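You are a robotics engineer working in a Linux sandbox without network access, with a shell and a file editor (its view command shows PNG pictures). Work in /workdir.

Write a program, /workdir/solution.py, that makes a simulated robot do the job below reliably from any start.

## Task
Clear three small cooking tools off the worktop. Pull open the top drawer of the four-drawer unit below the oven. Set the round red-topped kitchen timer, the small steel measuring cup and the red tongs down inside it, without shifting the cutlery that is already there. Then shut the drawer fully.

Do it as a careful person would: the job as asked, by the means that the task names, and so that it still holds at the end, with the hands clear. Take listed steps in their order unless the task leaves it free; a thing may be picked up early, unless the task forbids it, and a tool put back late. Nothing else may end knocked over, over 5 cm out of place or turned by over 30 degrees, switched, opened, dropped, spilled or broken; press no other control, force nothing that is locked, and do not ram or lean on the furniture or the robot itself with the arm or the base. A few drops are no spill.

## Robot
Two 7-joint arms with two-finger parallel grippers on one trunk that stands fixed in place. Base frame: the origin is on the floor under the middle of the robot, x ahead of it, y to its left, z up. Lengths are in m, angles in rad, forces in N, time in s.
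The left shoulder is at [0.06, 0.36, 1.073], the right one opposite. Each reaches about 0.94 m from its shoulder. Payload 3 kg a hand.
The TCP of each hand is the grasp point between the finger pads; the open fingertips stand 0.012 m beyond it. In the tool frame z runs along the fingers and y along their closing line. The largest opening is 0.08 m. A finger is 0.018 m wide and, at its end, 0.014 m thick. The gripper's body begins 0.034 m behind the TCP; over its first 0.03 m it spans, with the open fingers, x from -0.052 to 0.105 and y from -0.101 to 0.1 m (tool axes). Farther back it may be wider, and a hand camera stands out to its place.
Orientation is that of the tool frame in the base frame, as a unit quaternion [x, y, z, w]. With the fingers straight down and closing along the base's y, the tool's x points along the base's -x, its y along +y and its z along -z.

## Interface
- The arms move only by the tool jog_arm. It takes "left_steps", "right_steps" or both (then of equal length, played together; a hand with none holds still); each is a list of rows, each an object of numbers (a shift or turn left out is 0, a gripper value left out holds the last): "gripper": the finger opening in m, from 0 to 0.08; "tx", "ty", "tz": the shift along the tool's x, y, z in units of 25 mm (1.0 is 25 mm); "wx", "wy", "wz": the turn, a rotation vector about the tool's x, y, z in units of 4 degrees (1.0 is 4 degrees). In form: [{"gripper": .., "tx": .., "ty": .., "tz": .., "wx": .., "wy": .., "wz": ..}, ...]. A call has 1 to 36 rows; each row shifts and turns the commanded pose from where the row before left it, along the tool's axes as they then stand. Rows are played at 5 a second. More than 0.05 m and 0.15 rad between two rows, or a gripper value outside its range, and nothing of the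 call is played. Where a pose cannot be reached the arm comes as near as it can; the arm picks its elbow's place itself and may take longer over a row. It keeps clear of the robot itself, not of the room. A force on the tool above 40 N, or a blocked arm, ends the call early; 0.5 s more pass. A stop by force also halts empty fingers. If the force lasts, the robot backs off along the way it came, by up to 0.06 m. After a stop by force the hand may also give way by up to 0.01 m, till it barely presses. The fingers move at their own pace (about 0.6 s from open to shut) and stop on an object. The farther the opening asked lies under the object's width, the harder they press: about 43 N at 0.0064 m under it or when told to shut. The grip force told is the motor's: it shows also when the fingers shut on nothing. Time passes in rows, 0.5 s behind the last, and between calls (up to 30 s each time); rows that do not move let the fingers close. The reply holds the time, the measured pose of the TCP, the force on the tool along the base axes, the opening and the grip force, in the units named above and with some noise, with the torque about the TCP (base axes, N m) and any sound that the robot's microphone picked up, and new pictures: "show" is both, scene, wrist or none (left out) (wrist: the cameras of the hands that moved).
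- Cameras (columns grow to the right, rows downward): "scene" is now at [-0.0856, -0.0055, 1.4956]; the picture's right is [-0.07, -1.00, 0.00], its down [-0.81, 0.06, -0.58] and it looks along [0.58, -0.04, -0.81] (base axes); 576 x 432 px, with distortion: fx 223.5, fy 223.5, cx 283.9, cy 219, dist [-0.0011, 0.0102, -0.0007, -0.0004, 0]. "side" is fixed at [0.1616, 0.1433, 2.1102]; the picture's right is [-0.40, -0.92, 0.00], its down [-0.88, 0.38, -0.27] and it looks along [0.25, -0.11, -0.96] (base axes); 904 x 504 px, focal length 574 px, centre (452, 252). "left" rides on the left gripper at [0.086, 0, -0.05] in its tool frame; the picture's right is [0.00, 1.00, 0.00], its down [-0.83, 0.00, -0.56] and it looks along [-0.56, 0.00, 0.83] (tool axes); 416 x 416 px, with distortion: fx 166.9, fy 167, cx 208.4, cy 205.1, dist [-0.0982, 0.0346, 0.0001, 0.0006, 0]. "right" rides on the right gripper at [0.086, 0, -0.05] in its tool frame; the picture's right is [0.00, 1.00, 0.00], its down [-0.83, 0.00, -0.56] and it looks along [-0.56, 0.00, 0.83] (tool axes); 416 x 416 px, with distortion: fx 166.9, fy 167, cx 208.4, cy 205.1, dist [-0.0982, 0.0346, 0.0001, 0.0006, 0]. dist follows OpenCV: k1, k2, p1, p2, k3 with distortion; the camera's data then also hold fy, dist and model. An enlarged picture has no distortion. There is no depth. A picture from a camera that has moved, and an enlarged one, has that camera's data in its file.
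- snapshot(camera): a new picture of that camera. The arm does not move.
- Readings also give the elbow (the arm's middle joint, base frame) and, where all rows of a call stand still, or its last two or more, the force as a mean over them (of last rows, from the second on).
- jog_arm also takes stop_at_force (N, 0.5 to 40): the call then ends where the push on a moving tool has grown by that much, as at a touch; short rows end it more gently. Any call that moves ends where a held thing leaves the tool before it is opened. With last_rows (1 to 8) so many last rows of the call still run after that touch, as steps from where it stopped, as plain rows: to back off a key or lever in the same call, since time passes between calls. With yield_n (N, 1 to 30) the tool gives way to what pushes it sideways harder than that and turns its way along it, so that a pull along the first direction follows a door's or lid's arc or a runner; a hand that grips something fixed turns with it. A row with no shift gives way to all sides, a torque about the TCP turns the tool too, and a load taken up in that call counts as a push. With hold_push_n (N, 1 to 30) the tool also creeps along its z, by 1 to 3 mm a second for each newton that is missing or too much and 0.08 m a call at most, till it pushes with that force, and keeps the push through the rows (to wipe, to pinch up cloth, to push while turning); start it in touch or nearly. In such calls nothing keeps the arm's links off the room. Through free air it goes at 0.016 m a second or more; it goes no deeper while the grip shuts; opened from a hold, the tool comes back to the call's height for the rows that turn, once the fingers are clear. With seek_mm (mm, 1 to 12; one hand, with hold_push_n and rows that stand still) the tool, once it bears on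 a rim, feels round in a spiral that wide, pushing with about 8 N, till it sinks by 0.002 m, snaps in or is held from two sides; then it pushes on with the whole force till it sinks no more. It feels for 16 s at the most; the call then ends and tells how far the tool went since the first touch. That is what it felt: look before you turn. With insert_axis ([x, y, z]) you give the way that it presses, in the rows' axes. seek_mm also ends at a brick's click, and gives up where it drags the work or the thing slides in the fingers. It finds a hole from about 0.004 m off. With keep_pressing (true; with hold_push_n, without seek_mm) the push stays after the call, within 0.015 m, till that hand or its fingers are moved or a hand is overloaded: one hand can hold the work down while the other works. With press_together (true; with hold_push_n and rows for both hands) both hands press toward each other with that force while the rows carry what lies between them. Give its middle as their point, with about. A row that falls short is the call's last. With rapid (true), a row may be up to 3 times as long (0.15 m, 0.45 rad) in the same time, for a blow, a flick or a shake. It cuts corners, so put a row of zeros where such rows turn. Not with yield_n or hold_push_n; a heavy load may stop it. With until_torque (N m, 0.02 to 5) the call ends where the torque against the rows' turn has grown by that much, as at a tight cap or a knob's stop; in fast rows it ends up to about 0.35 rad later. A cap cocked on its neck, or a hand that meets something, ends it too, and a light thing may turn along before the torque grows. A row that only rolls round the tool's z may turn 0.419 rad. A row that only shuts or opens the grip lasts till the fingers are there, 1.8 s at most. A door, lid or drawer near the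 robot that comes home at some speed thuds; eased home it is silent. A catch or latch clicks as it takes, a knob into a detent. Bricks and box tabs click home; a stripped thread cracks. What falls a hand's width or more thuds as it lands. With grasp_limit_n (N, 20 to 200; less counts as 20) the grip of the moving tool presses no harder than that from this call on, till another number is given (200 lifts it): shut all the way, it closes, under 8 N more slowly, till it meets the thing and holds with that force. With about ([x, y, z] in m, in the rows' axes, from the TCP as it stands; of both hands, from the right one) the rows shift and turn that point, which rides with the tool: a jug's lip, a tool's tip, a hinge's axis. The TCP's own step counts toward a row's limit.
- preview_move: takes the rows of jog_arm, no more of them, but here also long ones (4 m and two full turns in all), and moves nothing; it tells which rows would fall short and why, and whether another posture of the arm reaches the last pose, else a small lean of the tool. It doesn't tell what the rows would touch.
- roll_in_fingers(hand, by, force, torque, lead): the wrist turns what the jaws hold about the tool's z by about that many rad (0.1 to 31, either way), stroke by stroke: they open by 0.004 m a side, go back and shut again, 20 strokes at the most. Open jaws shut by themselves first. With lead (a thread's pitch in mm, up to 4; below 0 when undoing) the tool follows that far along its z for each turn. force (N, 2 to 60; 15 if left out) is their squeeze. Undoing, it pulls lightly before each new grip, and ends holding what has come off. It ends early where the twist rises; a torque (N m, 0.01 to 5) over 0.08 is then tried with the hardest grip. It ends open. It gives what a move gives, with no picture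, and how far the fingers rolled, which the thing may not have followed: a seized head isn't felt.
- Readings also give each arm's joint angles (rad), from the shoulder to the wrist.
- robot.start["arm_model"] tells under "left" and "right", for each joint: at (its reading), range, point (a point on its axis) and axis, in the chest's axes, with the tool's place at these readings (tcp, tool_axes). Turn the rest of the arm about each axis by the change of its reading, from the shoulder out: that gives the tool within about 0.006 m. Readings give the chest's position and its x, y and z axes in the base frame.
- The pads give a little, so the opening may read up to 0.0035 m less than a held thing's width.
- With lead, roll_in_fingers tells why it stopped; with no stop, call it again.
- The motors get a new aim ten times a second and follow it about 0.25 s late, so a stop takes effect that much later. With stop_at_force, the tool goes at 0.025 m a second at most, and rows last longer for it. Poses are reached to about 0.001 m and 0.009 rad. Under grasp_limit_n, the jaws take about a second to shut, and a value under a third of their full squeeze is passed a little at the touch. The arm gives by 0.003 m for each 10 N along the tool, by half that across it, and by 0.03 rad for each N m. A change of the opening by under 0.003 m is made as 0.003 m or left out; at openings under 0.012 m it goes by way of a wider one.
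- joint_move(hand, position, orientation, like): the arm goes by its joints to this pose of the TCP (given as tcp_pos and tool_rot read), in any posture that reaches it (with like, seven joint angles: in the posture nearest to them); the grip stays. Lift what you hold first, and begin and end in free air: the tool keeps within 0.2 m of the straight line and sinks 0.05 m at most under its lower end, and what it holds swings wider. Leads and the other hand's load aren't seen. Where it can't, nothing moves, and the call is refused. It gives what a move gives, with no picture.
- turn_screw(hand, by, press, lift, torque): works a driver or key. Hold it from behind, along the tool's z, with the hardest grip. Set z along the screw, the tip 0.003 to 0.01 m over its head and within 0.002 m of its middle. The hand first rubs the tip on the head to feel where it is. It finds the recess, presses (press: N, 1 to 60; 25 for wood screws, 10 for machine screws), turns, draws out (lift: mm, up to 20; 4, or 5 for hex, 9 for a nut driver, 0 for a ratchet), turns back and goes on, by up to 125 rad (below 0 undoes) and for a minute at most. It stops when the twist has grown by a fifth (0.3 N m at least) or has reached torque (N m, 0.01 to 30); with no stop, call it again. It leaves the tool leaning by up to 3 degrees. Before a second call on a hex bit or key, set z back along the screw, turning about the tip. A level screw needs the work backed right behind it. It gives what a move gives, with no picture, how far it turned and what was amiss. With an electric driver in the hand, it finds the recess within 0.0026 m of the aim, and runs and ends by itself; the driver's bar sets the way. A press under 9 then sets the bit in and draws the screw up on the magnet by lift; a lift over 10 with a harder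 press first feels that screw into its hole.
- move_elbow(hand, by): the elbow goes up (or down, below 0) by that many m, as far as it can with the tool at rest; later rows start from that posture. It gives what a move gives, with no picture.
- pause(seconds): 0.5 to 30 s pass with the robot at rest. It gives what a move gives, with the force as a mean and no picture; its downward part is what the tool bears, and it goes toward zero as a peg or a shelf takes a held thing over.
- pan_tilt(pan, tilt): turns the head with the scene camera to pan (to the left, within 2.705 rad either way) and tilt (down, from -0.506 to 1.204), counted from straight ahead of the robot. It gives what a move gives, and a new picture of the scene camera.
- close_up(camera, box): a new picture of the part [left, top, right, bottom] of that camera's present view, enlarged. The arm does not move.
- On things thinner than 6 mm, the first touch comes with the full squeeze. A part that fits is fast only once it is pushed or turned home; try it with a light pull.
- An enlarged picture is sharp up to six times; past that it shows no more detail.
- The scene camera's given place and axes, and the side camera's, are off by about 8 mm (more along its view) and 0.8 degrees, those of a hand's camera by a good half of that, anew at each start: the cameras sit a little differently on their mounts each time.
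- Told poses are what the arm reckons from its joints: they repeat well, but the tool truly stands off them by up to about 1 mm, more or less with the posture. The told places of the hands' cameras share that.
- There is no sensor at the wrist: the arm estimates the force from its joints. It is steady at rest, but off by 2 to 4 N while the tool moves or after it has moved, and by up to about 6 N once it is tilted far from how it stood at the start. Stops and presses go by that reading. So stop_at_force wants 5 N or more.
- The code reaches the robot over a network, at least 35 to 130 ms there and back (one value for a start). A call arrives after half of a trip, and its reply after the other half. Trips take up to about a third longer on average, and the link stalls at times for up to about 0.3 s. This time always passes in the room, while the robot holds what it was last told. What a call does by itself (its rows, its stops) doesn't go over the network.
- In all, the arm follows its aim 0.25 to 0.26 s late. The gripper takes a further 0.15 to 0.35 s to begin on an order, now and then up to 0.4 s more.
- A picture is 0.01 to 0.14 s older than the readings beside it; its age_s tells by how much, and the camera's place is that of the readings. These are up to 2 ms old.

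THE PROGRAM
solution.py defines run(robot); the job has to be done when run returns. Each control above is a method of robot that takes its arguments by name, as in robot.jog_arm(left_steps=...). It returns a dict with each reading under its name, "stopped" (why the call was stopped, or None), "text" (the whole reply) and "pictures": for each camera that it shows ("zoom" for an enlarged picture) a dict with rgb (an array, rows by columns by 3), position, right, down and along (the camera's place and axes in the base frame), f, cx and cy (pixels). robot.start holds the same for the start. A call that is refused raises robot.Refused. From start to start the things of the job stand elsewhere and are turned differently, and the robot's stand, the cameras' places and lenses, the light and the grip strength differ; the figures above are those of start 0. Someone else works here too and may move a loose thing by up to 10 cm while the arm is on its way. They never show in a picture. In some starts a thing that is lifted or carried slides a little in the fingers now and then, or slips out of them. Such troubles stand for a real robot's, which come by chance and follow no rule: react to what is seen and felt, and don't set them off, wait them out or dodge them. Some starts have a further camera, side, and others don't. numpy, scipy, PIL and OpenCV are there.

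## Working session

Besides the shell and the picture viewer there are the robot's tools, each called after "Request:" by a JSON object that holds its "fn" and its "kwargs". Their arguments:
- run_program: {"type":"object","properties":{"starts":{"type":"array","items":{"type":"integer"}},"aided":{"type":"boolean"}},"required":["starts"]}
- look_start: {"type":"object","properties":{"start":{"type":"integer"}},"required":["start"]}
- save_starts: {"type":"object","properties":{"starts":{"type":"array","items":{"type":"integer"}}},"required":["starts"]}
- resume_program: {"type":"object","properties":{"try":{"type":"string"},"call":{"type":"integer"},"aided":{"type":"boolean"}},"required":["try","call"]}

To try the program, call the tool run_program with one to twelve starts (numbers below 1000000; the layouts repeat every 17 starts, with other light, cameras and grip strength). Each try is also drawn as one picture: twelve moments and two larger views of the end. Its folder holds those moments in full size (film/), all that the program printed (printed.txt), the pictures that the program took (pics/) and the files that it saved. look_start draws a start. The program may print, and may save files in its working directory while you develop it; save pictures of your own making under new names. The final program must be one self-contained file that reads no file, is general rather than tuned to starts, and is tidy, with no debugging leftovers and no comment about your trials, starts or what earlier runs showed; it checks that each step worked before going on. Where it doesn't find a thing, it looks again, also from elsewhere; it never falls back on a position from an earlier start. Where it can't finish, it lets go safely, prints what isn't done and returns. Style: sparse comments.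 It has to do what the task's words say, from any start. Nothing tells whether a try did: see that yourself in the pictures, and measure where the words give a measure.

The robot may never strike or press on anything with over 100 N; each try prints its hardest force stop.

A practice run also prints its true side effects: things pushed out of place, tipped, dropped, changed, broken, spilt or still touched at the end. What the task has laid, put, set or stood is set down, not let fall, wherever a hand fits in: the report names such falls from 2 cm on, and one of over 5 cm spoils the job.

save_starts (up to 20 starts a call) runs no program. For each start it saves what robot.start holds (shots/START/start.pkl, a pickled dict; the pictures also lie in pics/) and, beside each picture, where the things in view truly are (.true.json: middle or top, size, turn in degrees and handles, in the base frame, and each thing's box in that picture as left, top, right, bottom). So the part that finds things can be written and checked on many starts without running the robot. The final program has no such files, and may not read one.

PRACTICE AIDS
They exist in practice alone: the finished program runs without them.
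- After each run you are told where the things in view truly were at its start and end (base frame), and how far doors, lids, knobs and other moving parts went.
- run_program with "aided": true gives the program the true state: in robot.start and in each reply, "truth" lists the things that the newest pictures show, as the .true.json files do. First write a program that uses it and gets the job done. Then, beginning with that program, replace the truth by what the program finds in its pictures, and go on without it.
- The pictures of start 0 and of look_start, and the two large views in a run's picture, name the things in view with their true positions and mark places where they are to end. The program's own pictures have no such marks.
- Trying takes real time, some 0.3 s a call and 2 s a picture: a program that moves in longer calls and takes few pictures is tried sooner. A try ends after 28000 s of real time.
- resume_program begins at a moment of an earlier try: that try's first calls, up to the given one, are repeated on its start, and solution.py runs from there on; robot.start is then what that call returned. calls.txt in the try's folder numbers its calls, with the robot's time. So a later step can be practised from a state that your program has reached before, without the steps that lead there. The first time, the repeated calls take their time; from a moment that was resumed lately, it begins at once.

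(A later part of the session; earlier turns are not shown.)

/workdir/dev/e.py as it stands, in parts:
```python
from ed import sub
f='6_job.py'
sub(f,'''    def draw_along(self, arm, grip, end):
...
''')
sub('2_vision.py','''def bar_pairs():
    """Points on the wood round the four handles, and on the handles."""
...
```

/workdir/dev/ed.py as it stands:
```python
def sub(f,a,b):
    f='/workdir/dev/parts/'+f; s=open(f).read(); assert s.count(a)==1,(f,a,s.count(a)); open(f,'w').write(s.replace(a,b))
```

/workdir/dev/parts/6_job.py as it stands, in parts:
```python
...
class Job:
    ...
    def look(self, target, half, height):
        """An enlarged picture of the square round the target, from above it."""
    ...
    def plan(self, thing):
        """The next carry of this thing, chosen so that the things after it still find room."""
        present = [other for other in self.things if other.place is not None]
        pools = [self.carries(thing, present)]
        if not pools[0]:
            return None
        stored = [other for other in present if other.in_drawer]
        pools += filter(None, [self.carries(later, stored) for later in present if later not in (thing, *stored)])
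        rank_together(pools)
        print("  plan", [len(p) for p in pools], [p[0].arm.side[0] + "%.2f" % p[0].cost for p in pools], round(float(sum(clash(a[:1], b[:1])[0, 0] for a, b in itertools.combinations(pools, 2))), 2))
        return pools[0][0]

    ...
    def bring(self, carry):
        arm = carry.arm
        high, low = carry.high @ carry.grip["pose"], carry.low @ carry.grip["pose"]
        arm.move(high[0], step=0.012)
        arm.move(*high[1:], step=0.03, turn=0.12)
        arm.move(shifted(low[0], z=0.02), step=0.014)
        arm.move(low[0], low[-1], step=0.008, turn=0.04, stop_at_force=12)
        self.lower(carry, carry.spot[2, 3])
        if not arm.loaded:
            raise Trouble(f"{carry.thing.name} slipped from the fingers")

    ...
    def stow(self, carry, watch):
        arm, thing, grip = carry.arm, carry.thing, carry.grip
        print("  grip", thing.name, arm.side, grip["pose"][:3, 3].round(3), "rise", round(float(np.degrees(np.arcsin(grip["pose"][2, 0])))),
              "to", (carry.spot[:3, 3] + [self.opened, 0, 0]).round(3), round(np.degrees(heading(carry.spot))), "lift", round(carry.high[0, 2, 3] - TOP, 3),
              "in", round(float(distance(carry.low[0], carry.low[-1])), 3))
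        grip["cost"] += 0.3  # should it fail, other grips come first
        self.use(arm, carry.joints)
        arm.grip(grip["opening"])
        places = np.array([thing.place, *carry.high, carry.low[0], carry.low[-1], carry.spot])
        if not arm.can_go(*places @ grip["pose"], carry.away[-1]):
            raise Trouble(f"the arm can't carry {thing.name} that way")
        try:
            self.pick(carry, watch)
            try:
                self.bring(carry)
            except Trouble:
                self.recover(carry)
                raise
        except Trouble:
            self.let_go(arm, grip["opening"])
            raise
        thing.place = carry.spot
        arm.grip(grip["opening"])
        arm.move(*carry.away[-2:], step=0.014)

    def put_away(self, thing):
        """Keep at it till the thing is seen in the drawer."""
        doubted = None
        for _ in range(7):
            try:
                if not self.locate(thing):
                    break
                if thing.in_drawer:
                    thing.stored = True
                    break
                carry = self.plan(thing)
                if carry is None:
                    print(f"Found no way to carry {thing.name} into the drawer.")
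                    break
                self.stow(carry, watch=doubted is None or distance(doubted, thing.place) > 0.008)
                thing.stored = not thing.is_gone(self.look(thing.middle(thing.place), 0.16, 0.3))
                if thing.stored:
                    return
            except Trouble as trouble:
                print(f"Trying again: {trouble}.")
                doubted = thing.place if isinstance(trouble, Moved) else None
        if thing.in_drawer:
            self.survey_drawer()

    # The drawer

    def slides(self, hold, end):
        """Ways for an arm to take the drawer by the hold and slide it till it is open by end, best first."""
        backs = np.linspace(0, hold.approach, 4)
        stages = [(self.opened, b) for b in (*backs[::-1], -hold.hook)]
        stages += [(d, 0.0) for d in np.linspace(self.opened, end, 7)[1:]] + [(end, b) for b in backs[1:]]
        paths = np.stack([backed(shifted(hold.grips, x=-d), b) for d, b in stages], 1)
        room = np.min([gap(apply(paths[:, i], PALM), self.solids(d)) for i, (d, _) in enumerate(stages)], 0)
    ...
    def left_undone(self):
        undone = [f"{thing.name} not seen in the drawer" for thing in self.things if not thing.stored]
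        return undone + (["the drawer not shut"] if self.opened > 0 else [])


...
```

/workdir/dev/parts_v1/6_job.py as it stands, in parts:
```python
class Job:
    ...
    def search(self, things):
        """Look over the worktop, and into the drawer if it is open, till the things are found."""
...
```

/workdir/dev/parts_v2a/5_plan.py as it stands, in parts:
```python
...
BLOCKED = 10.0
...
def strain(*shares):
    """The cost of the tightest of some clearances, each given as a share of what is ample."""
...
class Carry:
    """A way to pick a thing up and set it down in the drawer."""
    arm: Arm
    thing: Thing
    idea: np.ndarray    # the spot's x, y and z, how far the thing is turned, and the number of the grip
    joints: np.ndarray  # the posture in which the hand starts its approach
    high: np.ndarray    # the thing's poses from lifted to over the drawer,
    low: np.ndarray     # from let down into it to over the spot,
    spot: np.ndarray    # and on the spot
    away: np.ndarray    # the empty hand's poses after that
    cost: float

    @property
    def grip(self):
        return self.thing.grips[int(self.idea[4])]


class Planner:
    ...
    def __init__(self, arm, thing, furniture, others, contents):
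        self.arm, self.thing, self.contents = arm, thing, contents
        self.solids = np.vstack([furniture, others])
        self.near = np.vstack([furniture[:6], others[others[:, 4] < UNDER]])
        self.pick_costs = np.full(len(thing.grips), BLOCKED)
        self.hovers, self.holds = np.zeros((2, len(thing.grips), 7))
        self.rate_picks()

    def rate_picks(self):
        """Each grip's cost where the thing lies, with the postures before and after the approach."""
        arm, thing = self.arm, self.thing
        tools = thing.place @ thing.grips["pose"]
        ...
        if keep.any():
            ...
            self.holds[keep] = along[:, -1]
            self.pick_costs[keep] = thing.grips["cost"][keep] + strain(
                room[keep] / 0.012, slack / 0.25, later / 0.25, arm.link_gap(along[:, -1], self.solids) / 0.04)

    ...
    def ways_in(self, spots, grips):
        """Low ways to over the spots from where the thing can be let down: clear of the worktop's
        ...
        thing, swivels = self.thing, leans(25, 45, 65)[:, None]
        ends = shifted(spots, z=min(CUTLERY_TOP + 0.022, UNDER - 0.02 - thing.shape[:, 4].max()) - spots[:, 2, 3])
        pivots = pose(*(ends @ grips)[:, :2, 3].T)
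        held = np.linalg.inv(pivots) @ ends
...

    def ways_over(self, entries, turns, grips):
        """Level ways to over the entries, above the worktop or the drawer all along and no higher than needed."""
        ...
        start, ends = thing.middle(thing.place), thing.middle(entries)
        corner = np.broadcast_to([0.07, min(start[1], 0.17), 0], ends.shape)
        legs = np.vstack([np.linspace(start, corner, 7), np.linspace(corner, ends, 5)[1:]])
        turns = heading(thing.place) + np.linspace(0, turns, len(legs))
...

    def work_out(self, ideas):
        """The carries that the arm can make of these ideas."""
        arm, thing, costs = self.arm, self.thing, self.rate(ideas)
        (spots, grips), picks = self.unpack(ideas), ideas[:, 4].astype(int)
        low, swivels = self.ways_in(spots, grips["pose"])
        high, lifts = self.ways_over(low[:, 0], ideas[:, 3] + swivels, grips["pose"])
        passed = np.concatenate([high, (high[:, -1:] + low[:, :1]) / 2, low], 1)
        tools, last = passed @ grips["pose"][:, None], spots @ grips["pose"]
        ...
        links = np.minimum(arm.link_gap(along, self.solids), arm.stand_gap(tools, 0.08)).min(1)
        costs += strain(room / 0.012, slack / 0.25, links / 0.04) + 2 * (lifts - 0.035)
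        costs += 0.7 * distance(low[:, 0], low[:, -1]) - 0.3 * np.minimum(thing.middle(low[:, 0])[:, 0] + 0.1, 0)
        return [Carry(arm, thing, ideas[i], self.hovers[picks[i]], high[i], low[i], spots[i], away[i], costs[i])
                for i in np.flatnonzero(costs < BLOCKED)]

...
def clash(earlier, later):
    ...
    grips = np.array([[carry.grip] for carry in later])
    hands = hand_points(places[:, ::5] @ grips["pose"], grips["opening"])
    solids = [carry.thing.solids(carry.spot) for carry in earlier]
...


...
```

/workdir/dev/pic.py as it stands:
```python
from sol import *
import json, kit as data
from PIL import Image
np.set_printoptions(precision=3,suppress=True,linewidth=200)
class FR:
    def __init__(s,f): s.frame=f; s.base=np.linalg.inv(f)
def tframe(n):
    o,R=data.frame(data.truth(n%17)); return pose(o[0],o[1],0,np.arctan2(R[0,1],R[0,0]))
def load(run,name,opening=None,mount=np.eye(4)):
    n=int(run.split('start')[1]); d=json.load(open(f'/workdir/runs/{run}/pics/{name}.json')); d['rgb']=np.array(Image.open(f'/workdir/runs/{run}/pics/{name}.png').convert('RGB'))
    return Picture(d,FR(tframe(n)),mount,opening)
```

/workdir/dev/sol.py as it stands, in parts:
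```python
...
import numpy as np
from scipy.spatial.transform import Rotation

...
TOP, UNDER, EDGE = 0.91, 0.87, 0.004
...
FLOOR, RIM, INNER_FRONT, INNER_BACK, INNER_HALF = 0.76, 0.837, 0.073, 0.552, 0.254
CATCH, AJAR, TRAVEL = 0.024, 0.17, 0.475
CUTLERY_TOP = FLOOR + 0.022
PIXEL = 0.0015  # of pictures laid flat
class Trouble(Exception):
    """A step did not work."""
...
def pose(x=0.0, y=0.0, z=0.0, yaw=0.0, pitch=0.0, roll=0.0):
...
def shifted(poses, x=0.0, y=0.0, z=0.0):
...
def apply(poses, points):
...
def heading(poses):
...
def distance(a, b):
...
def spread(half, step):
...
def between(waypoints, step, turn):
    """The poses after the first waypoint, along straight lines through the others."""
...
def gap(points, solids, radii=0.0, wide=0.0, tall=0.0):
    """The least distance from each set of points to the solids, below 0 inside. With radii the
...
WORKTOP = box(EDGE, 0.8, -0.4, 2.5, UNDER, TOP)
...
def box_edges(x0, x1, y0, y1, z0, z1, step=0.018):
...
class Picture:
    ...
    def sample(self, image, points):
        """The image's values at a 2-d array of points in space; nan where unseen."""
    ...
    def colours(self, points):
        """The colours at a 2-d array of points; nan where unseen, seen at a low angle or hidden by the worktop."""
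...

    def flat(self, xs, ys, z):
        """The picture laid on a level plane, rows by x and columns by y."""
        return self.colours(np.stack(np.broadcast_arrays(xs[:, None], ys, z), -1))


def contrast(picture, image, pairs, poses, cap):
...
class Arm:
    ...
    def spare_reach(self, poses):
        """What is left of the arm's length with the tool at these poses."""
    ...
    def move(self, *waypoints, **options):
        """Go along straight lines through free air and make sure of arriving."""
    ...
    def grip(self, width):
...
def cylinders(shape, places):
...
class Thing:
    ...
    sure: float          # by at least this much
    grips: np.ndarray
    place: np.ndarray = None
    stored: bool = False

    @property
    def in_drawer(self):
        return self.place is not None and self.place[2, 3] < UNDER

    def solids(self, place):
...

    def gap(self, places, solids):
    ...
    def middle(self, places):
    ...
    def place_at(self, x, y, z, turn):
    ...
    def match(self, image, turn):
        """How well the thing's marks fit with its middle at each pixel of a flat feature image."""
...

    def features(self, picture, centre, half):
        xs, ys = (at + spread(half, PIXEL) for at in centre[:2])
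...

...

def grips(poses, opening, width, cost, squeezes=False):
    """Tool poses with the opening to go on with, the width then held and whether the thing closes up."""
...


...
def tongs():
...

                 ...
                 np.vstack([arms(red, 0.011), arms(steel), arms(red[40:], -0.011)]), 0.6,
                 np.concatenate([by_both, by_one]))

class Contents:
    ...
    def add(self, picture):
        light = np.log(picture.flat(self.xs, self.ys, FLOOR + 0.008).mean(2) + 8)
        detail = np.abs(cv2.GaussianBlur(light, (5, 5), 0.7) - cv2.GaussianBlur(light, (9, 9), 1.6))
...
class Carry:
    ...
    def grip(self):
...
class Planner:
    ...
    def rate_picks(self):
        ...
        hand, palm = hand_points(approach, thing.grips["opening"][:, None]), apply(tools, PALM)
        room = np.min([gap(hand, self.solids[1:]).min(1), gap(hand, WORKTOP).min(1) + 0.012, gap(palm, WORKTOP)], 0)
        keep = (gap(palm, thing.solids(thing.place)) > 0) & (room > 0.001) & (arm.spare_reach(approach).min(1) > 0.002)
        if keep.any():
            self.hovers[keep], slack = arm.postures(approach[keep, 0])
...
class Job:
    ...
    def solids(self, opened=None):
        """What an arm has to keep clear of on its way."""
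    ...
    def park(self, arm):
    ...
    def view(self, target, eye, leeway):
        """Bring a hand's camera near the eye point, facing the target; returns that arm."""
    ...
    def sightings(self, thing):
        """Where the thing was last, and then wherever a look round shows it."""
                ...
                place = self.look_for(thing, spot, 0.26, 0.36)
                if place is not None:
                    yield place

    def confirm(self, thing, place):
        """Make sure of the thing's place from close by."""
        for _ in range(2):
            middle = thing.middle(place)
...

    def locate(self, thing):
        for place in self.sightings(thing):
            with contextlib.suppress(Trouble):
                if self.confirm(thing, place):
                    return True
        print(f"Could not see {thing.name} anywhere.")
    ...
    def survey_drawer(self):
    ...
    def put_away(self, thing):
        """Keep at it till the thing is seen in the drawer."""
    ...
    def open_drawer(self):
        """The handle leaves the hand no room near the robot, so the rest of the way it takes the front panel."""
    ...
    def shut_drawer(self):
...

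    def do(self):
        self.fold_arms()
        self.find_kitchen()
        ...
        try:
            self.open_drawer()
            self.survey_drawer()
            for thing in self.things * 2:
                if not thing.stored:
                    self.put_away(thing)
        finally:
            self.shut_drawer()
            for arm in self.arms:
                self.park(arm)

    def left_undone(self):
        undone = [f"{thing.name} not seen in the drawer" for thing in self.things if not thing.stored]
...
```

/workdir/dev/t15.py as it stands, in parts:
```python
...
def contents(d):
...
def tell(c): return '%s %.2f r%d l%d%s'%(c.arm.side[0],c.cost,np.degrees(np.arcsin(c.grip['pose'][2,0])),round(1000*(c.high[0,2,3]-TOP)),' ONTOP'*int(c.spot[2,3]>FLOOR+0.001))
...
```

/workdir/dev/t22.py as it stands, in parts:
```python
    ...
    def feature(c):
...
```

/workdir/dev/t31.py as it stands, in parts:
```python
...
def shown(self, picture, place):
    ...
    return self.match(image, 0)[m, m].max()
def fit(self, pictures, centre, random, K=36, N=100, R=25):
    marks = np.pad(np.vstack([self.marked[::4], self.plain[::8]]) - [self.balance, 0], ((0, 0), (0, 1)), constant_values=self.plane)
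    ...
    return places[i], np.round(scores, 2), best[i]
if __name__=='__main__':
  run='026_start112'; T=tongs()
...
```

```bash
cd /workdir/dev; python3 -c "import scipy;print(scipy.__version__)"; python3 - <<'EOF'
s=open('t31.py').read()
a=s.index('def fit(');b=s.index("if __name__")
s=s[:a]+'''from scipy.optimize import differential_evolution
def fit(self, pictures, centre, random):
    marks = [np.pad(points - [self.balance, 0], ((0, 0), (0, 1)), constant_values=self.plane) for points in (self.marked[::4], self.plain[::8])]
    images = [self.feature(cv2.GaussianBlur(p.rgb, (0, 0), 0.6)).astype(np.float32) for p in pictures]
    images = [sum(cv2.GaussianBlur(image, (0, 0), blur) for blur in (1, 3, 9)) for image in images]
    def cost(values):
        poses = pose(*values)
        fits = [[np.nan_to_num(p.sample(image, apply(poses, m))).mean(1) for m in marks] for p, image in zip(pictures, images)]
        return -np.prod([np.maximum(a - 0.6 * b, 0.001) for a, b in fits], 0)
    ranges = np.array([0.15, 0.15, 0.07, 0.9, 0.9, 0.5])
    found = [differential_evolution(cost, np.add([*centre, turn, 0, 0], [-ranges, ranges]).T, "rand1bin", 150, 25, 0.01, (0.3, 0.8), 0.9, vectorized=True, updating="deferred", polish=False, seed=random) for turn in np.radians([0, 90, 180, 270])]
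    best = np.array([f.x for f in found])
    places = pose(*best.T) @ pose(-self.balance)
    scores = [min(shown(self, p, place) for p in pictures) for place in places]
    i = np.argmax(scores)
    return places[i], np.round([scores, [f.fun for f in found]], 2).tolist(), best[i]
'''+s[b:]
open('t31.py','w').write(s)
EOF
timeout 560 python3 t31.py
```

```text
1.16.1
232 [-0.134  0.079  1.1  ] [244.6 244.6]
250 [-0.184  0.122  1.098] [156.6 156.6]
254 [-0.184 -0.12   1.1  ] [157.4 157.4]
271 [-0.174  0.119  1.134] [259.8 259.8]
278 [-0.133  0.074  1.099] [180.2 180.2]
246 [0.119 0.058 1.268] [156.6 156.6]Traceback (most recent call last):
  File "/workdir/dev/t31.py", line 34, in <module>
    t=time.time(); pl,s,b=fit(T,[P[n] for n in pair],np.array([-0.05,0.15,0.83]),np.random.default_rng(seed))
                          ~~~^^^^^^^^^^^^^^^^^^^^^^^^^^^^^^^^^^^^^^^^^^^^^^^^^^^^^^^^^^^^^^^^^^^^^^^^^^^^^^^^
  File "/workdir/dev/t31.py", line 20, in fit
    found = [differential_evolution(cost, np.add([*centre, turn, 0, 0], [-ranges, ranges]).T, "rand1bin", 150, 25, 0.01, (0.3, 0.8), 0.9, vectorized=True, updating="deferred", polish=False, seed=random) for turn in np.radians([0, 90, 180, 270])]
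             ~~~~~~~~~~~~~~~~~~~~~~^^^^^^^^^^^^^^^^^^^^^^^^^^^^^^^^^^^^^^^^^^^^^^^^^^^^^^^^^^^^^^^^^^^^^^^^^^^^^^^^^^^^^^^^^^^^^^^^^^^^^^^^^^^^^^^^^^^^^^^^^^^^^^^^^^^^^^^^^^^^^^^^^^^^^^^^^^^^^^^^^^^^^^^
    return fun(*args, **kwargs)
    with DifferentialEvolutionSolver(func, bounds, args=args,
         ~~~~~~~~~~~~~~~~~~~~~~~~~~~^^^^^^^^^^^^^^^^^^^^^^^^^
                                     strategy=strategy,
                                     ^^^^^^^^^^^^^^^^^^
    ...<11 lines>...
                                     integrality=integrality,
                                     ^^^^^^^^^^^^^^^^^^^^^^^^
                                     vectorized=vectorized) as solver:
                                     ^^^^^^^^^^^^^^^^^^^^^^
    raise ValueError("Please select a valid mutation strategy")
ValueError: Please select a valid mutation strategy
```

```bash
cd /workdir/dev; sed -i 's/\.T, "rand1bin", 150/.T, (), "rand1bin", 150/' t31.py; timeout 560 python3 t31.py
```

```text
232 [-0.134  0.079  1.1  ] [244.6 244.6]
250 [-0.184  0.122  1.098] [156.6 156.6]
254 [-0.184 -0.12   1.1  ] [157.4 157.4]
271 [-0.174  0.119  1.134] [259.8 259.8]
278 [-0.133  0.074  1.099] [180.2 180.2]
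246 [0.119 0.058 1.268] [156.6 156.6]
('250', '254') [-0.059  0.14   0.847] [230.667  36.875   1.735] [[0.13, 0.33, 0.66, 0.66], [-0.4, -0.56, -1.44, -1.44]] hinge [0.007 0.22  0.925] 3.8
('250', '254') [-0.061  0.138  0.845] [230.961  34.831  -0.468] [[0.33, 0.33, 0.67, 0.66], [-0.56, -0.56, -1.44, -1.44]] hinge [0.006 0.221 0.919] 1.8
('232', '254') [-0.054  0.156  0.831] [230.827  34.169  -2.932] [[0.05, 0.4, 0.63, 0.62], [-0.71, -0.89, -1.22, -1.22]] hinge [0.014 0.24  0.904] 1.8
('232', '254') [-0.055  0.156  0.831] [230.75   35.977  -4.276] [[0.1, 0.4, 0.64, 0.63], [-0.71, -0.89, -1.22, -1.22]] hinge [0.012 0.238 0.907] 2.0
('278', '254') [-0.057  0.152  0.829] [231.008  32.437  -2.182] [[-0.0, 0.38, 0.61, 0.62], [-0.57, -0.84, -1.24, -1.25]] hinge [0.012 0.237 0.898] 1.8
('278', '254') [-0.058  0.152  0.827] [230.869  34.043  -2.259] [[0.0, 0.37, 0.6, 0.62], [-0.57, -0.84, -1.24, -1.24]] hinge [0.01  0.236 0.9  ] 1.6
('250', '254', '278') [-0.062  0.14   0.846] [231.552  37.789   4.429] [[0.12, 0.17, 0.62, 0.6], [-0.25, -0.39, -0.85, -0.87]] hinge [0.002 0.221 0.926] 3.2
('250', '254', '278') [-0.061  0.141  0.846] [231.565  38.058   6.028] [[0.12, 0.18, 0.62, 0.59], [-0.25, -0.39, -0.86, -0.87]] hinge [0.003 0.221 0.927] 4.0
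('250', '278') [-0.07   0.137  0.857] [231.063  38.042   2.457] [[0.41, 0.33, 0.83, 0.82], [-0.96, -0.85, -2.16, -2.16]] hinge [-0.005  0.217  0.937] 2.1
('250', '278') [-0.069  0.137  0.857] [231.055  38.161   2.317] [[0.33, 0.39, 0.82, 0.83], [-0.85, -0.96, -2.15, -2.16]] hinge [-0.005  0.217  0.937] 2.0
```

```bash
cd /workdir/dev; cp -r parts parts_v2b; python3 - <<'EOF'
from ed import sub
sub('1_geometry.py','from scipy.spatial.transform import Rotation','from scipy.optimize import differential_evolution\nfrom scipy.spatial.transform import Rotation')
sub('2_vision.py','''
    def flat(self, xs, ys, z):
        """The picture laid on a level plane, rows by x and columns by y."""
        return self.colours(np.stack(np.broadcast_arrays(xs[:, None], ys, z), -1))
''','''
    def flat(self, frame, xs, ys):
        """The picture laid on a frame's x-y plane, rows by x and columns by y."""
        return self.colours(apply(frame, np.stack(np.broadcast_arrays(xs[:, None], ys, 0.0), -1)))
''')
sub('4_things.py','picture.flat(self.xs, self.ys, FLOOR + 0.008)','picture.flat(pose(z=FLOOR + 0.008), self.xs, self.ys)')
sub('4_things.py','''    grips: np.ndarray
    place: np.ndarray = None
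''','''    grips: np.ndarray
    long: bool = False   # enough to come to rest aslant when it slips
    place: np.ndarray = None
''')
sub('4_things.py','''        return self.place is not None and self.place[2, 3] < UNDER
''','''        return self.place is not None and self.solids(self.place)[:, 5].max() < UNDER - 0.015
''')
s=open('parts/4_things.py').read()
a=s.index('    def features(self');b=s.index('def grips(poses')
s=s[:a]+'''    def features(self, picture, frame, steps):
        return np.nan_to_num(self.feature(picture.flat(frame @ pose(z=self.plane), steps, steps))).astype(np.float32)

    def raised(self, points):
        return np.pad(points, ((0, 0), (0, 1)), constant_values=self.plane)

    def seen(self, picture, place):
        """The share of the thing's marks that the picture would show."""
        return np.isfinite(picture.colours(apply(place, self.raised(self.marked))[None])[..., 0]).mean()

    def fit(self, picture, place):
        """How well the picture bears out that the thing is within a few mm of that place."""
        steps = spread(0.18, PIXEL)
        near = np.abs(steps) < 0.007
        return self.match(self.features(picture, place @ pose(self.balance), steps), 0.0)[near][:, near].max()

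    def is_gone(self, picture):
        """Whether the picture shows the thing's place well, and the thing not there."""
        seen = self.seen(picture, self.place)
        print("  shows", self.name, round(float(self.fit(picture, self.place)), 2), round(seen, 2))
        return seen > 0.3 and self.fit(picture, self.place) < 0.55 * self.sure * seen

    def find(self, picture, centre, half):
        """The thing's pose in a level square round the centre, or None."""
        steps, turn = spread(half, PIXEL), 0.0
        image = self.features(picture, pose(*centre), steps)
        if len(self.shape) > 1:
            for turns in (np.arange(0, 360, 2.5), spread(2, 0.5)):
                turn = max(turn + np.radians(turns), key=lambda angle: self.match(image, angle).max())
        scores = self.match(image, turn)
        x, y = centre[:2] + steps[list(np.unravel_index(scores.argmax(), scores.shape))]
        place = self.place_at(x, y, centre[2], turn)
        seen = self.seen(picture, place)
        print("  find", self.name, place[:3, 3].round(3), round(float(scores.max()), 2), round(seen, 2))
        borne = x > EDGE or centre[2] < UNDER
        return place if borne and seen > 0.75 and scores.max() > self.sure * (1 + seen) / 2 else None

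    def find_aslant(self, pictures, centre):
        """The thing's pose near the centre however it leans, from pictures taken apart; or None."""
        images = [self.feature(cv2.GaussianBlur(picture.rgb, (0, 0), 0.6)) for picture in pictures]
        images = [sum(cv2.GaussianBlur(image, (0, 0), blur) for blur in (1, 3, 9)) for image in images]
        marks = [self.raised(points - [self.balance, 0]) for points in (self.marked[::4], self.plain[::8])]

        def cost(values):
            means = np.array([[np.nan_to_num(picture.sample(image, apply(pose(*values), points))).mean(1)
                               for picture, image in zip(pictures, images)] for points in marks])
            return -np.maximum(means[0] - 0.6 * means[1], 0.001).prod(0)

        ranges = np.outer([0.13, 0.13, 0.07, 0.9, 0.9, 0.5], [-1, 1])
        searches = [differential_evolution(cost, ranges + np.c_[[*centre, turn, 0, 0]], strategy="rand1bin", maxiter=150,
                                           popsize=25, mutation=(0.3, 0.8), recombination=0.9, polish=False,
                                           vectorized=True, updating="deferred", seed=0)
                    for turn in np.radians(np.arange(0, 360, 45))]
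        place = pose(*min(searches, key=lambda search: search.fun).x) @ pose(-self.balance)
        print("  aslant", [round(s.fun, 2) for s in searches], min(searches, key=lambda search: search.fun).x.round(3), [(round(float(self.fit(p, place)), 2), round(self.seen(p, place), 2)) for p in pictures])
        return place if min(self.fit(picture, place) for picture in pictures) > 0.8 * self.sure else None


'''+s[b:]
s=s.replace("np.concatenate([by_both, by_one]))","np.concatenate([by_both, by_one]), long=True)")
open('parts/4_things.py','w').write(s)
sub('5_plan.py','''        room = np.min([gap(hand, self.solids[1:]).min(1), gap(hand, WORKTOP).min(1) + 0.012, gap(palm, WORKTOP)], 0)
        keep = (gap(palm, thing.solids(thing.place)) > 0) & (room > 0.001) & (arm.spare_reach(approach).min(1) > 0.002)
''','''        room = np.min([gap(hand, self.solids[1:]).min(1), self.contents.gap(hand).min(1), gap(palm, WORKTOP)], 0)
        touch = np.min([room, gap(hand, WORKTOP).min(1), gap(palm, thing.solids(thing.place)) + 0.001], 0)
        keep = (touch > 0.001) & (arm.spare_reach(approach).min(1) > 0.002)
''')
sub('6_job.py','''                if place is not None:
                    yield place

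''','''                if place is not None:
                    yield place
                elif thing.long and spot[2] < UNDER:
                    yield thing.place_at(*spot, 0.0)

''')
sub('6_job.py','''    def locate(self, thing):
        for place in self.sightings(thing):
            with contextlib.suppress(Trouble):
                if self.confirm(thing, place):
''','''    def size_up(self, thing, place):
        """Off the worktop a long thing may lean on something, which takes two views to tell."""
        x, y, _ = thing.middle(place)
        if not thing.long or x > EDGE + 0.01 or self.contents is None:
            return False
        centre, pictures = np.array([min(x, -0.05), y, FLOOR + 0.06]), []
        for side in (0.06, -0.06):
            arm = self.view(centre, np.array([min(x - 0.03, -0.13), y + side, 1.13]), [0.06, 0.03, 0.04])
            pictures.append(arm.picture(centre + box_edges(-0.17, 0.17, -0.17, 0.17, 0, 0.05)))
        found = thing.find_aslant(pictures, centre)
        thing.place = thing.place if found is None else found
        return found is not None

    def locate(self, thing):
        for place in self.sightings(thing):
            with contextlib.suppress(Trouble):
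                if self.size_up(thing, place):
                    return True
            with contextlib.suppress(Trouble):
                if self.confirm(thing, place):
''')
sub('6_job.py','''        try:
            self.open_drawer()
            self.survey_drawer()
            for thing in self.things * 2:
                if not thing.stored:
                    self.put_away(thing)
        finally:
            self.shut_drawer()
            for arm in self.arms:
                self.park(arm)
''','''        try:
            self.fill_drawer()
            if self.opened > CATCH:
                print("Something is in the drawer's way, so it is opened again.")
                self.fill_drawer()
        finally:
            for arm in self.arms:
                self.park(arm)
''')
sub('6_job.py','''    def do(self):
''','''    def fill_drawer(self):
        for thing in self.things:
            thing.stored = False
        try:
            self.open_drawer()
            self.survey_drawer()
            for thing in self.things * 2:
                if not thing.stored:
                    self.put_away(thing)
        finally:
            self.shut_drawer()

    def do(self):
''')
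EOF
./build.sh; cat > dbg_drop.py <<'EOF'
"""Lets go of the tongs on purpose at the worktop's edge, to practise the recovery."""
import sys; sys.path.insert(0,'/workdir/dev')
import dbg, sol
from sol import *
def run(robot):
    bring=Job.bring; done=[]
    rng=np.random.default_rng(int(abs(robot.start['left_tcp_pos'][0])*1e6)+int(robot.start['pictures']['scene']['rgb'].sum()))
    def new(self,carry):
        if carry.thing.long and not done:
            done.append(1); arm=carry.arm
            way=between(carry.high,0.005,0.03); x=-rng.uniform(0.01,0.09)
            k=int(np.argmax(carry.thing.middle(way)[:,0]<x)) or len(way)-1
            arm.move(carry.high[0]@carry.grip['pose'],step=0.012)
            arm.move(*(way[:k+1][::-4][::-1]@carry.grip['pose']),step=0.03,turn=0.12)
            sol.print('  DROP at',carry.thing.middle(way[k]),np.degrees(heading(way[k])))
            arm.grip(min(0.08,carry.grip['opening']+0.01))
            raise Trouble('dropped on purpose')
        return bring(self,carry)
    Job.bring=new
    try: dbg.run(robot)
    finally: Job.bring=bring
EOF
cat > ../solution.py <<'EOF'
import sys; sys.path.insert(0,'/workdir/dev')
from dbg_drop import run
EOF
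timeout 400 python3 t15.py m1.png 0 5 10 13
```

```text
0 d 0.468 ['l 0.05 r0 l55', 'l 0.05 r0 l55', 'r 0.04 r14 l35'] [120, 73, 82] 29.9s
5 d 0.468 ['l 0.00 r0 l35', 'l 0.06 r0 l55', 'l 0.14 r0 l35'] [60, 67, 36] 20.6s
10 d 0.434 ['l 0.29 r42 l55', 'l 0.09 r0 l55', 'r 0.40 r14 l35'] [120, 68, 55] 26.4s
13 d 0.468 ['l 1.14 r53 l55', 'l 0.39 r35 l55', 'r 0.63 r14 l35'] [60, 71, 12] 22.9s
```

Request:
{"fn": "run_program", "kwargs": {"starts": [0,3,5,8,10,13], "aided": true}}

```text
start 0: the program ran to its end; ended at 528 s after 249 calls; force stops 0; side effects: none; picture: runs/032_start0/film.png
truly, at the start (base frame, m): top drawer middle [0.862, -0.215, 0.779], slid to 0.0 (shut 0.0, open 0.475); kitchen timer middle [0.652, -0.01, 0.927], turned 155.0 degrees; measuring cup middle [0.697, 0.371, 0.936], turned -166.0 degrees; tongs middle [0.843, -0.012, 0.925], turned -14.0 degrees; dial middle [0.652, -0.01, 0.958], turned to 0.0 degrees (shut 0.0, open 355.0); pot holder middle [0.735, -0.335, 0.916]
truly, at the end (base frame, m): top drawer middle [0.862, -0.215, 0.779], slid to -0.0 (shut 0.0, open 0.475); kitchen timer middle [0.993, -0.148, 0.778], turned 164.0 degrees; measuring cup middle [0.945, -0.07, 0.781], turned -175.0 degrees; tongs middle [0.926, -0.218, 0.778], turned -60.0 degrees
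truly, parts that move: top drawer slides from 0 (shut) to 475 (open) mm: 0 at the start, 0 to 462.5 on the way, -0 at the end; dial turns from 0 (shut) to 355 (open) degrees: 0 at the start, 0 to 1.6 on the way, 1 at the end; oven door turns from 0 (shut) to 88 (open) degrees: 0 at the start, 0 to 0 on the way, 0 at the end; second drawer slides from 0 (shut) to 475 (open) mm: 0 at the start, 0 to 0 on the way, 0 at the end; third drawer slides from 0 (shut) to 475 (open) mm: 0 at the start, 0 to 0 on the way, 0 at the end; right base cupboard door turns from 0 (shut) to 108 (open) degrees: 0 at the start, 0 to 0 on the way, 0 at the end; oven temperature dial turns from 0 (shut) to 250 (open) degrees: 0 at the start, 0 to 0 on the way, 0 at the end; oven mode dial turns from 0 (shut) to 120 (open) degrees: 0 at the start, 0 to 0 on the way, 0 at the end
Trying again: the right hand was stopped: stopped in row 5 (right hand): the held thing left the tool; the commanded pose is now the measured one.
Trying again: dropped on purpose.
All three are in the drawer and it is shut.

start 3: the program ran to its end; ended at 412 s after 207 calls; force stops 0; side effects: tongs was dropped, not set down; tongs was let fall 17 cm into its place; picture: runs/032_start3/film.png
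truly, at the start (base frame, m): top drawer middle [0.862, -0.215, 0.779], slid to 0.0 (shut 0.0, open 0.475); kitchen timer middle [0.821, 0.142, 0.927], turned 93.0 degrees; measuring cup middle [0.784, 0.281, 0.936], turned -147.0 degrees; tongs middle [0.804, -0.01, 0.925], turned -9.0 degrees; pot holder middle [0.735, -0.335, 0.916]; dial middle [0.821, 0.142, 0.958], turned to 0.0 degrees (shut 0.0, open 355.0)
truly, at the end (base frame, m): top drawer middle [0.862, -0.215, 0.779], slid to -0.0 (shut 0.0, open 0.475); kitchen timer middle [0.986, -0.133, 0.778], turned 76.0 degrees; measuring cup middle [0.964, -0.057, 0.786], turned -154.0 degrees; tongs middle [0.934, -0.251, 0.778], turned -48.0 degrees
truly, parts that move: top drawer slides from 0 (shut) to 475 (open) mm: 0 at the start, 0 to 462.5 on the way, -0 at the end; dial turns from 0 (shut) to 355 (open) degrees: 0 at the start, 0 to 3.3 on the way, 1 at the end; oven door turns from 0 (shut) to 88 (open) degrees: 0 at the start, 0 to 0 on the way, 0 at the end; second drawer slides from 0 (shut) to 475 (open) mm: 0 at the start, 0 to 0 on the way, 0 at the end; third drawer slides from 0 (shut) to 475 (open) mm: 0 at the start, 0 to 0 on the way, 0 at the end
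Trying again: dropped on purpose.
All three are in the drawer and it is shut.

start 5: the program ran to its end; ended at 451 s after 233 calls; force stops 0; side effects: tongs was dropped, not set down; tongs was let fall 16 cm into its place; picture: runs/032_start5/film.png
truly, at the start (base frame, m): top drawer middle [0.973, 0.246, 0.779], slid to 0.0 (shut 0.0, open 0.475); kitchen timer middle [0.662, 0.363, 0.927], turned 15.0 degrees; measuring cup middle [0.502, 0.626, 0.936], turned -93.0 degrees; tongs middle [0.735, 0.46, 0.925], turned -45.0 degrees; dial middle [0.662, 0.363, 0.958], turned to 0.0 degrees (shut 0.0, open 355.0)
truly, at the end (base frame, m): top drawer middle [0.973, 0.246, 0.779], slid to -0.0 (shut 0.0, open 0.475); kitchen timer middle [1.014, 0.393, 0.778], turned 12.0 degrees; measuring cup middle [0.928, 0.43, 0.786], turned -96.0 degrees; tongs middle [1.057, 0.293, 0.775], turned -29.0 degrees
truly, parts that move: top drawer slides from 0 (shut) to 475 (open) mm: 0 at the start, 0 to 470.5 on the way, -0 at the end; dial turns from 0 (shut) to 355 (open) degrees: 0 at the start, 0 to 0.1 on the way, 0 at the end; oven door turns from 0 (shut) to 88 (open) degrees: 0 at the start, 0 to 0 on the way, 0 at the end; second drawer slides from 0 (shut) to 475 (open) mm: 0 at the start, 0 to 0 on the way, 0 at the end; third drawer slides from 0 (shut) to 475 (open) mm: 0 at the start, 0 to 0 on the way, 0 at the end
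Trying again: the timer had been moved.
Trying again: dropped on purpose.
All three are in the drawer and it is shut.

start 8: the program ran to its end; ended at 392 s after 202 calls; force stops 0; side effects: tongs was dropped, not set down; tongs was let fall 18 cm into its place; picture: runs/032_start8/film.png
truly, at the start (base frame, m): top drawer middle [0.903, 0.316, 0.779], slid to 0.0 (shut 0.0, open 0.475); kitchen timer middle [0.742, 0.49, 0.927], turned -38.0 degrees; measuring cup middle [0.372, 0.761, 0.936], turned -146.0 degrees; tongs middle [0.533, 0.6, 0.925], turned 51.0 degrees; pot holder middle [0.898, 0.141, 0.916]; dial middle [0.742, 0.49, 0.958], turned to 0.0 degrees (shut 0.0, open 355.0)
truly, at the end (base frame, m): top drawer middle [0.903, 0.316, 0.779], slid to 0.0002 (shut 0.0, open 0.475); kitchen timer middle [1.051, 0.358, 0.778], turned -38.0 degrees; measuring cup middle [1.074, 0.279, 0.786], turned -158.0 degrees; tongs middle [0.971, 0.5, 0.775], turned 99.0 degrees
truly, parts that move: top drawer slides from 0 (shut) to 475 (open) mm: 0 at the start, 0 to 467 on the way, 0.2 at the end; dial turns from 0 (shut) to 355 (open) degrees: 0 at the start, 0 to 0 on the way, 0 at the end; oven door turns from 0 (shut) to 88 (open) degrees: 0 at the start, 0 to 0 on the way, 0 at the end; oven rack slides from 0 (shut) to 160 (open) mm: 0 at the start, 0 to 0 on the way, 0 at the end; second drawer slides from 0 (shut) to 475 (open) mm: 0 at the start, 0 to 0 on the way, 0 at the end; third drawer slides from 0 (shut) to 475 (open) mm: 0 at the start, 0 to 0 on the way, 0 at the end; oven mode dial turns from 0 (shut) to 120 (open) degrees: 0 at the start, 0 to 0 on the way, 0 at the end; oven temperature dial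 turns from 0 (shut) to 250 (open) degrees: 0 at the start, 0 to 0 on the way, 0 at the end
Trying again: dropped on purpose.
All three are in the drawer and it is shut.

start 10: the program ran to its end; ended at 412 s after 209 calls; force stops 0; side effects: tongs was dropped, not set down; tongs was let fall 17 cm into its place; picture: runs/032_start10/film.png
truly, at the start (base frame, m): top drawer middle [0.832, 0.175, 0.779], slid to 0.0 (shut 0.0, open 0.475); kitchen timer middle [0.558, 0.39, 0.927], turned 143.0 degrees; measuring cup middle [0.459, 0.514, 0.936], turned 123.0 degrees; tongs middle [0.639, 0.313, 0.925], turned 53.0 degrees; dial middle [0.558, 0.39, 0.958], turned to 0.0 degrees (shut 0.0, open 355.0); pot holder middle [0.827, 0.0, 0.916]; wooden spatula middle [0.707, 0.552, 0.916], turned 39.0 degrees; oven door middle [0.941, 0.415, 1.099], turned to 0.0 degrees (shut 0.0, open 88.0)
truly, at the end (base frame, m): top drawer middle [0.832, 0.175, 0.779], slid to -0.0 (shut 0.0, open 0.475); kitchen timer middle [0.731, 0.087, 0.778], turned -45.0 degrees; measuring cup middle [0.84, 0.373, 0.786], turned -143.0 degrees; tongs middle [0.915, 0.245, 0.775], turned 140.0 degrees
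truly, parts that move: top drawer slides from 0 (shut) to 475 (open) mm: 0 at the start, 0 to 432.8 on the way, -0 at the end; dial turns from 0 (shut) to 355 (open) degrees: 0 at the start, 0 to 0 on the way, 0 at the end; oven door turns from 0 (shut) to 88 (open) degrees: 0 at the start, 0 to 0 on the way, 0 at the end; oven mode dial turns from 0 (shut) to 120 (open) degrees: 0 at the start, 0 to 0 on the way, 0 at the end; oven temperature dial turns from 0 (shut) to 250 (open) degrees: 0 at the start, 0 to 0 on the way, 0 at the end; oven timer dial turns from 0 (shut) to 270 (open) degrees: 0 at the start, 0 to 0 on the way, 0 at the end; oven rack slides from 0 (shut) to 160 (open) mm: 0 at the start, 0 to 0 on the way, 0 at the end; second drawer slides from 0 (shut) to 475 (open) mm: 0 at the start, 0 to 0 on the way, 0 at the end
Trying again: dropped on purpose.
All three are in the drawer and it is shut.

start 13: the program ran to its end; ended at 492 s after 249 calls; force stops 0; side effects: none; picture: runs/032_start13/film.png
truly, at the start (base frame, m): top drawer middle [1.012, -0.265, 0.779], slid to 0.0 (shut 0.0, open 0.475); kitchen timer middle [0.96, 0.156, 0.927], turned -165.0 degrees; measuring cup middle [0.935, 0.431, 0.936], turned -82.0 degrees; tongs middle [0.887, -0.049, 0.925], turned 10.0 degrees; dial middle [0.96, 0.156, 0.958], turned to 0.0 degrees (shut 0.0, open 355.0)
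truly, at the end (base frame, m): top drawer middle [1.012, -0.265, 0.779], slid to 0.0 (shut 0.0, open 0.475); kitchen timer middle [1.177, -0.119, 0.778], turned -164.0 degrees; measuring cup middle [1.076, -0.238, 0.786], turned -155.0 degrees; tongs middle [1.187, -0.318, 0.776], turned -134.0 degrees
truly, parts that move: top drawer slides from 0 (shut) to 475 (open) mm: 0 at the start, 0 to 470.5 on the way, 0 at the end; dial turns from 0 (shut) to 355 (open) degrees: 0 at the start, 0 to 0 on the way, 0 at the end; second drawer slides from 0 (shut) to 475 (open) mm: 0 at the start, 0 to 0 on the way, 0 at the end; third drawer slides from 0 (shut) to 475 (open) mm: 0 at the start, 0 to 0 on the way, 0 at the end
Trying again: dropped on purpose.
All three are in the drawer and it is shut.
```

```bash
cd /workdir/dev; grep -h -A12 "DROP" ../runs/032_start*/log.txt | grep -E "DROP|aslant|TRUE tongs|grip|CUTL" | cut -c1-220
python3 - <<'EOF'
from ed import sub
sub('5_plan.py','''    high: np.ndarray    # the thing's poses from lifted to over the drawer,
    low: np.ndarray     # from let down into it to over the spot,''','''    high: np.ndarray    # the thing's poses from lifted to over the drawer (unless it lies in there),
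    low: np.ndarray     # from let down into it to over the spot,''')
sub('5_plan.py','''        self.pick_costs = np.full(len(thing.grips), BLOCKED)
''','''        self.skim = min(CUTLERY_TOP + 0.022, UNDER - 0.02 - thing.shape[:, 4].max())  # level of the low ways
        self.pick_costs = np.full(len(thing.grips), BLOCKED)
''')
sub('5_plan.py','''shifted(spots, z=min(CUTLERY_TOP + 0.022, UNDER - 0.02 - thing.shape[:, 4].max()) - spots[:, 2, 3])''','''shifted(spots, z=self.skim - spots[:, 2, 3])''')
sub('5_plan.py','''            self.pick_costs[keep] = thing.grips["cost"][keep] + strain(
''','''            drags = thing.grips["squeezes"] & (self.contents.gap(**cylinders(thing.shape, thing.place)) < 0)
            self.pick_costs[keep] = (thing.grips["cost"] + drags)[keep] + strain(
''')
sub('5_plan.py','''        corner = np.broadcast_to([0.07, min(start[1], 0.17), 0], ends.shape)
''','''        corner = np.broadcast_to([0.07, min(start[1], 0.17), 0] if start[0] > EDGE else start, ends.shape)
''')
sub('5_plan.py','''    def work_out(self, ideas):
''','''    def ways_across(self, spots, turns):
        """Low ways to over the spots for a thing that has fallen into the drawer."""
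        thing = self.thing
        legs = np.linspace(thing.middle(thing.place), thing.middle(spots), 13)
        turns = heading(thing.place) + np.linspace(0, turns, len(legs))
        level = max(self.skim, apply(thing.place, thing.shape[:, :3] * [1, 1, 0])[:, 2].max() + 0.006)
        return np.swapaxes(thing.place_at(legs[..., 0], legs[..., 1], level, turns), 0, 1)

    def work_out(self, ideas):
''')
sub('5_plan.py','''        low, swivels = self.ways_in(spots, grips["pose"])
        high, lifts = self.ways_over(low[:, 0], ideas[:, 3] + swivels, grips["pose"])
''','''        if thing.in_drawer:
            low = self.ways_across(spots, ideas[:, 3])
            high = low[:, :1]
        else:
            low, swivels = self.ways_in(spots, grips["pose"])
            high, lifts = self.ways_over(low[:, 0], ideas[:, 3] + swivels, grips["pose"])
            costs += 2 * (lifts - 0.035) - 0.3 * np.minimum(thing.middle(low[:, 0])[:, 0] + 0.1, 0)
''')
sub('5_plan.py','''        costs += strain(room / 0.012, slack / 0.25, links / 0.04) + 2 * (lifts - 0.035)
        costs += 0.7 * distance(low[:, 0], low[:, -1]) - 0.3 * np.minimum(thing.middle(low[:, 0])[:, 0] + 0.1, 0)
''','''        costs += strain(room / 0.012, slack / 0.25, links / 0.04) + 0.7 * distance(low[:, 0], low[:, -1])
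''')
sub('5_plan.py','places[:, ::5] @ grips','places[:, [0, -1]] @ grips')
sub('6_job.py','''        stored = [other for other in present if other.in_drawer]
''','''        stored = [other for other in present if other.in_drawer and other is not thing]
''')
sub('6_job.py','''        arm.move(*high[1:], step=0.03, turn=0.12)
        arm.move(shifted(low[0], z=0.02), step=0.014)
        arm.move(low[0], low[-1], step=0.008, turn=0.04, stop_at_force=12)
''','''        if len(high) > 1:
            arm.move(*high[1:], step=0.03, turn=0.12)
            arm.move(shifted(low[0], z=0.02), step=0.014)
        arm.move(*low, step=0.008, turn=0.04, stop_at_force=12)
''')
sub('6_job.py','*carry.high, carry.low[0], carry.low[-1], carry.spot])','*carry.high, *carry.low[::4], carry.spot])')
s=open('parts/6_job.py').read()
a=s.index('    def put_away(self');b=s.index('    # The drawer')
s=s[:a]+'''    def put_away(self, thing):
        """Keep at it till the thing is seen where it was set down; one that fell in is taken up again."""
        doubted = None
        for _ in range(7):
            try:
                if not self.locate(thing):
                    break
                carry = self.plan(thing)
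                if carry is None:
                    print(f"Found no way to carry {thing.name} to a place in the drawer.")
                    break
                self.stow(carry, watch=doubted is None or distance(doubted, thing.place) > 0.008)
                thing.stored = not thing.is_gone(self.look(thing.middle(thing.place), 0.16, 0.3))
                if thing.stored:
                    return
            except Trouble as trouble:
                print(f"Trying again: {trouble}.")
                doubted = thing.place if isinstance(trouble, Moved) else None

'''+s[b:]
a=s.index('    def fill_drawer(self');b=s.index('    def do(self')
s=s[:a]+s[b:]
s=s.replace('''            self.fill_drawer()
            if self.opened > CATCH:
                print("Something is in the drawer's way, so it is opened again.")
                self.fill_drawer()
        finally:
''','''            self.open_drawer()
            self.survey_drawer()
            for thing in self.things * 2:
                if not thing.stored:
                    self.put_away(thing)
        finally:
            self.shut_drawer()
''')
s=s.replace("not seen in the drawer","not set down in the drawer")
open('parts/6_job.py','w').write(s)
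EOF
./build.sh; grep -h "shows" ../runs/02[345]_start*/log.txt | wc -l; python3 - <<'EOF'
import glob,re
# post-placement checks: the 'shows' line that follows a 'down' line
v={}
for f in glob.glob('/workdir/runs/02[2-5]_start*/log.txt')+glob.glob('/workdir/runs/032_start*/log.txt'):
    L=open(f).read().split('\n'); on=False
    for l in L:
        if '  down' in l: on=True
        elif 'Trying' in l: on=False
        elif 'shows' in l and on:
            on=False; p=l.split('shows')[1].split(); v.setdefault(p[1],[]).append((float(p[-2]),float(p[-1])))
for k,x in v.items(): print(k,len(x),sorted(x,key=lambda a:a[0]/max(a[1],0.01))[:8], 'low seen',sorted(x,key=lambda a:a[1])[:5])
EOF
```

```text
418.1 #198   DROP at [-0.043  0.011  0.945] -65.27929968234238
435.7 #208   TRUE tongs [ 0.308 -0.003  0.778] yaw -60 tilt 179
435.7 #208   CUTLERY MOVED ('fork', -2) [-0.003 -0.004  0.   ]
435.7 #208   CUTLERY MOVED ('teaspoon', -3) [-0.003 -0.001  0.   ]
438.4 #212   aslant [np.float64(-0.7), np.float64(-0.38), np.float64(-0.6), np.float64(-0.62), np.float64(-0.43), np.float64(-0.33), np.float64(-2.94), np.float64(-2.93)] [-0.141  0.005  0.764  5.237 -0.042 -0.004] [(0.9
305.1 #155   DROP at [-0.045 -0.016  0.945] 103.13800367404598
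315.9 #163   TRUE tongs [ 0.353 -0.009  0.775] yaw 95 tilt 0
315.9 #163   CUTLERY MOVED ('fork', -2) [-0.011 -0.012  0.   ]
318.6 #167   aslant [np.float64(-0.4), np.float64(-2.9), np.float64(-2.9), np.float64(-2.9), np.float64(-0.55), np.float64(-0.77), np.float64(-0.73), np.float64(-0.77)] [-0.063 -0.011  0.759  1.659 -0.026 -0.09 ] [(0.98,
332.7 #174   DROP at [-0.091 -0.006  0.945] 12.586543786106986
348.5 #184   TRUE tongs [0.371 0.015 0.85 ] yaw 16 tilt 38
348.5 #184   CUTLERY MOVED ('teaspoon', -4) [ 0.013 -0.005  0.   ]
359.5 #192   aslant [np.float64(-3.52), np.float64(-3.52), np.float64(-0.53), np.float64(-0.55), np.float64(-0.56), np.float64(-0.57), np.float64(-0.48), np.float64(-0.93)] [-0.09  -0.003  0.834  0.28  -0.631 -0.134] [(0
359.5 #192   grip the tongs right [ 0.155 -0.022  0.02 ] rise 0 to [0.505 0.059 0.76 ] -134 lift 0.035 in 0.092
304.9 #152   DROP at [-0.056 -0.019  0.945] -62.74190347644378
320.4 #162   TRUE tongs [ 0.317 -0.036  0.778] yaw -48 tilt 179
320.4 #162   CUTLERY MOVED ('teaspoon', -3) [-0.003 -0.002  0.   ]
327.6 #169   aslant [np.float64(-2.95), np.float64(-0.2), np.float64(-0.4), np.float64(-0.51), np.float64(-0.59), np.float64(-0.17), np.float64(-2.94), np.float64(-2.95)] [-0.137 -0.023  0.761  5.448 -0.013 -0.   ] [(0.9
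335.1 #176   DROP at [-0.068 -0.024  0.945] -70.48717933960324
346.9 #184   TRUE tongs [ 0.337 -0.025  0.775] yaw -74 tilt 180
346.9 #184   CUTLERY MOVED ('fork', -2) [-0.008 -0.004  0.   ]
355.6 #191   aslant [np.float64(-0.39), np.float64(-0.41), np.float64(-0.56), np.float64(-0.56), np.float64(-0.45), np.float64(-0.61), np.float64(-1.7), np.float64(-1.7)] [-0.115 -0.018  0.766  5.007 -0.088  0.168] [(0.9
296.5 #154   DROP at [-0.071  0.102  0.945] 69.34605371810123
307.7 #162   TRUE tongs [0.423 0.082 0.775] yaw 54 tilt 0
310.6 #166   aslant [np.float64(-2.48), np.float64(-2.62), np.float64(-2.62), np.float64(-0.61), np.float64(-0.52), np.float64(-0.52), np.float64(-0.52), np.float64(-0.53)] [-0.035  0.071  0.758  0.93   0.073 -0.012] [(0
544
timer 30 [(0.89, 1.0), (0.93, 1.0), (0.94, 1.0), (0.95, 1.0), (0.95, 1.0), (0.95, 1.0), (0.96, 1.0), (0.96, 1.0)] low seen [(0.98, 1.0), (0.95, 1.0), (0.98, 1.0), (0.98, 1.0), (0.98, 1.0)]
measuring 32 [(0.27, 0.84), (0.35, 1.0), (0.32, 0.83), (0.4, 1.0), (0.41, 1.0), (0.41, 1.0), (0.41, 1.0), (0.41, 1.0)] low seen [(0.52, 0.82), (0.32, 0.83), (0.43, 0.84), (0.27, 0.84), (0.37, 0.86)]
tongs 26 [(0.4, 1.0), (0.64, 1.0), (0.69, 1.0), (0.69, 0.96), (0.76, 1.0), (0.89, 1.0), (0.92, 1.0), (0.93, 1.0)] low seen [(0.69, 0.96), (1.0, 1.0), (0.99, 1.0), (0.99, 1.0), (0.99, 1.0)]
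```

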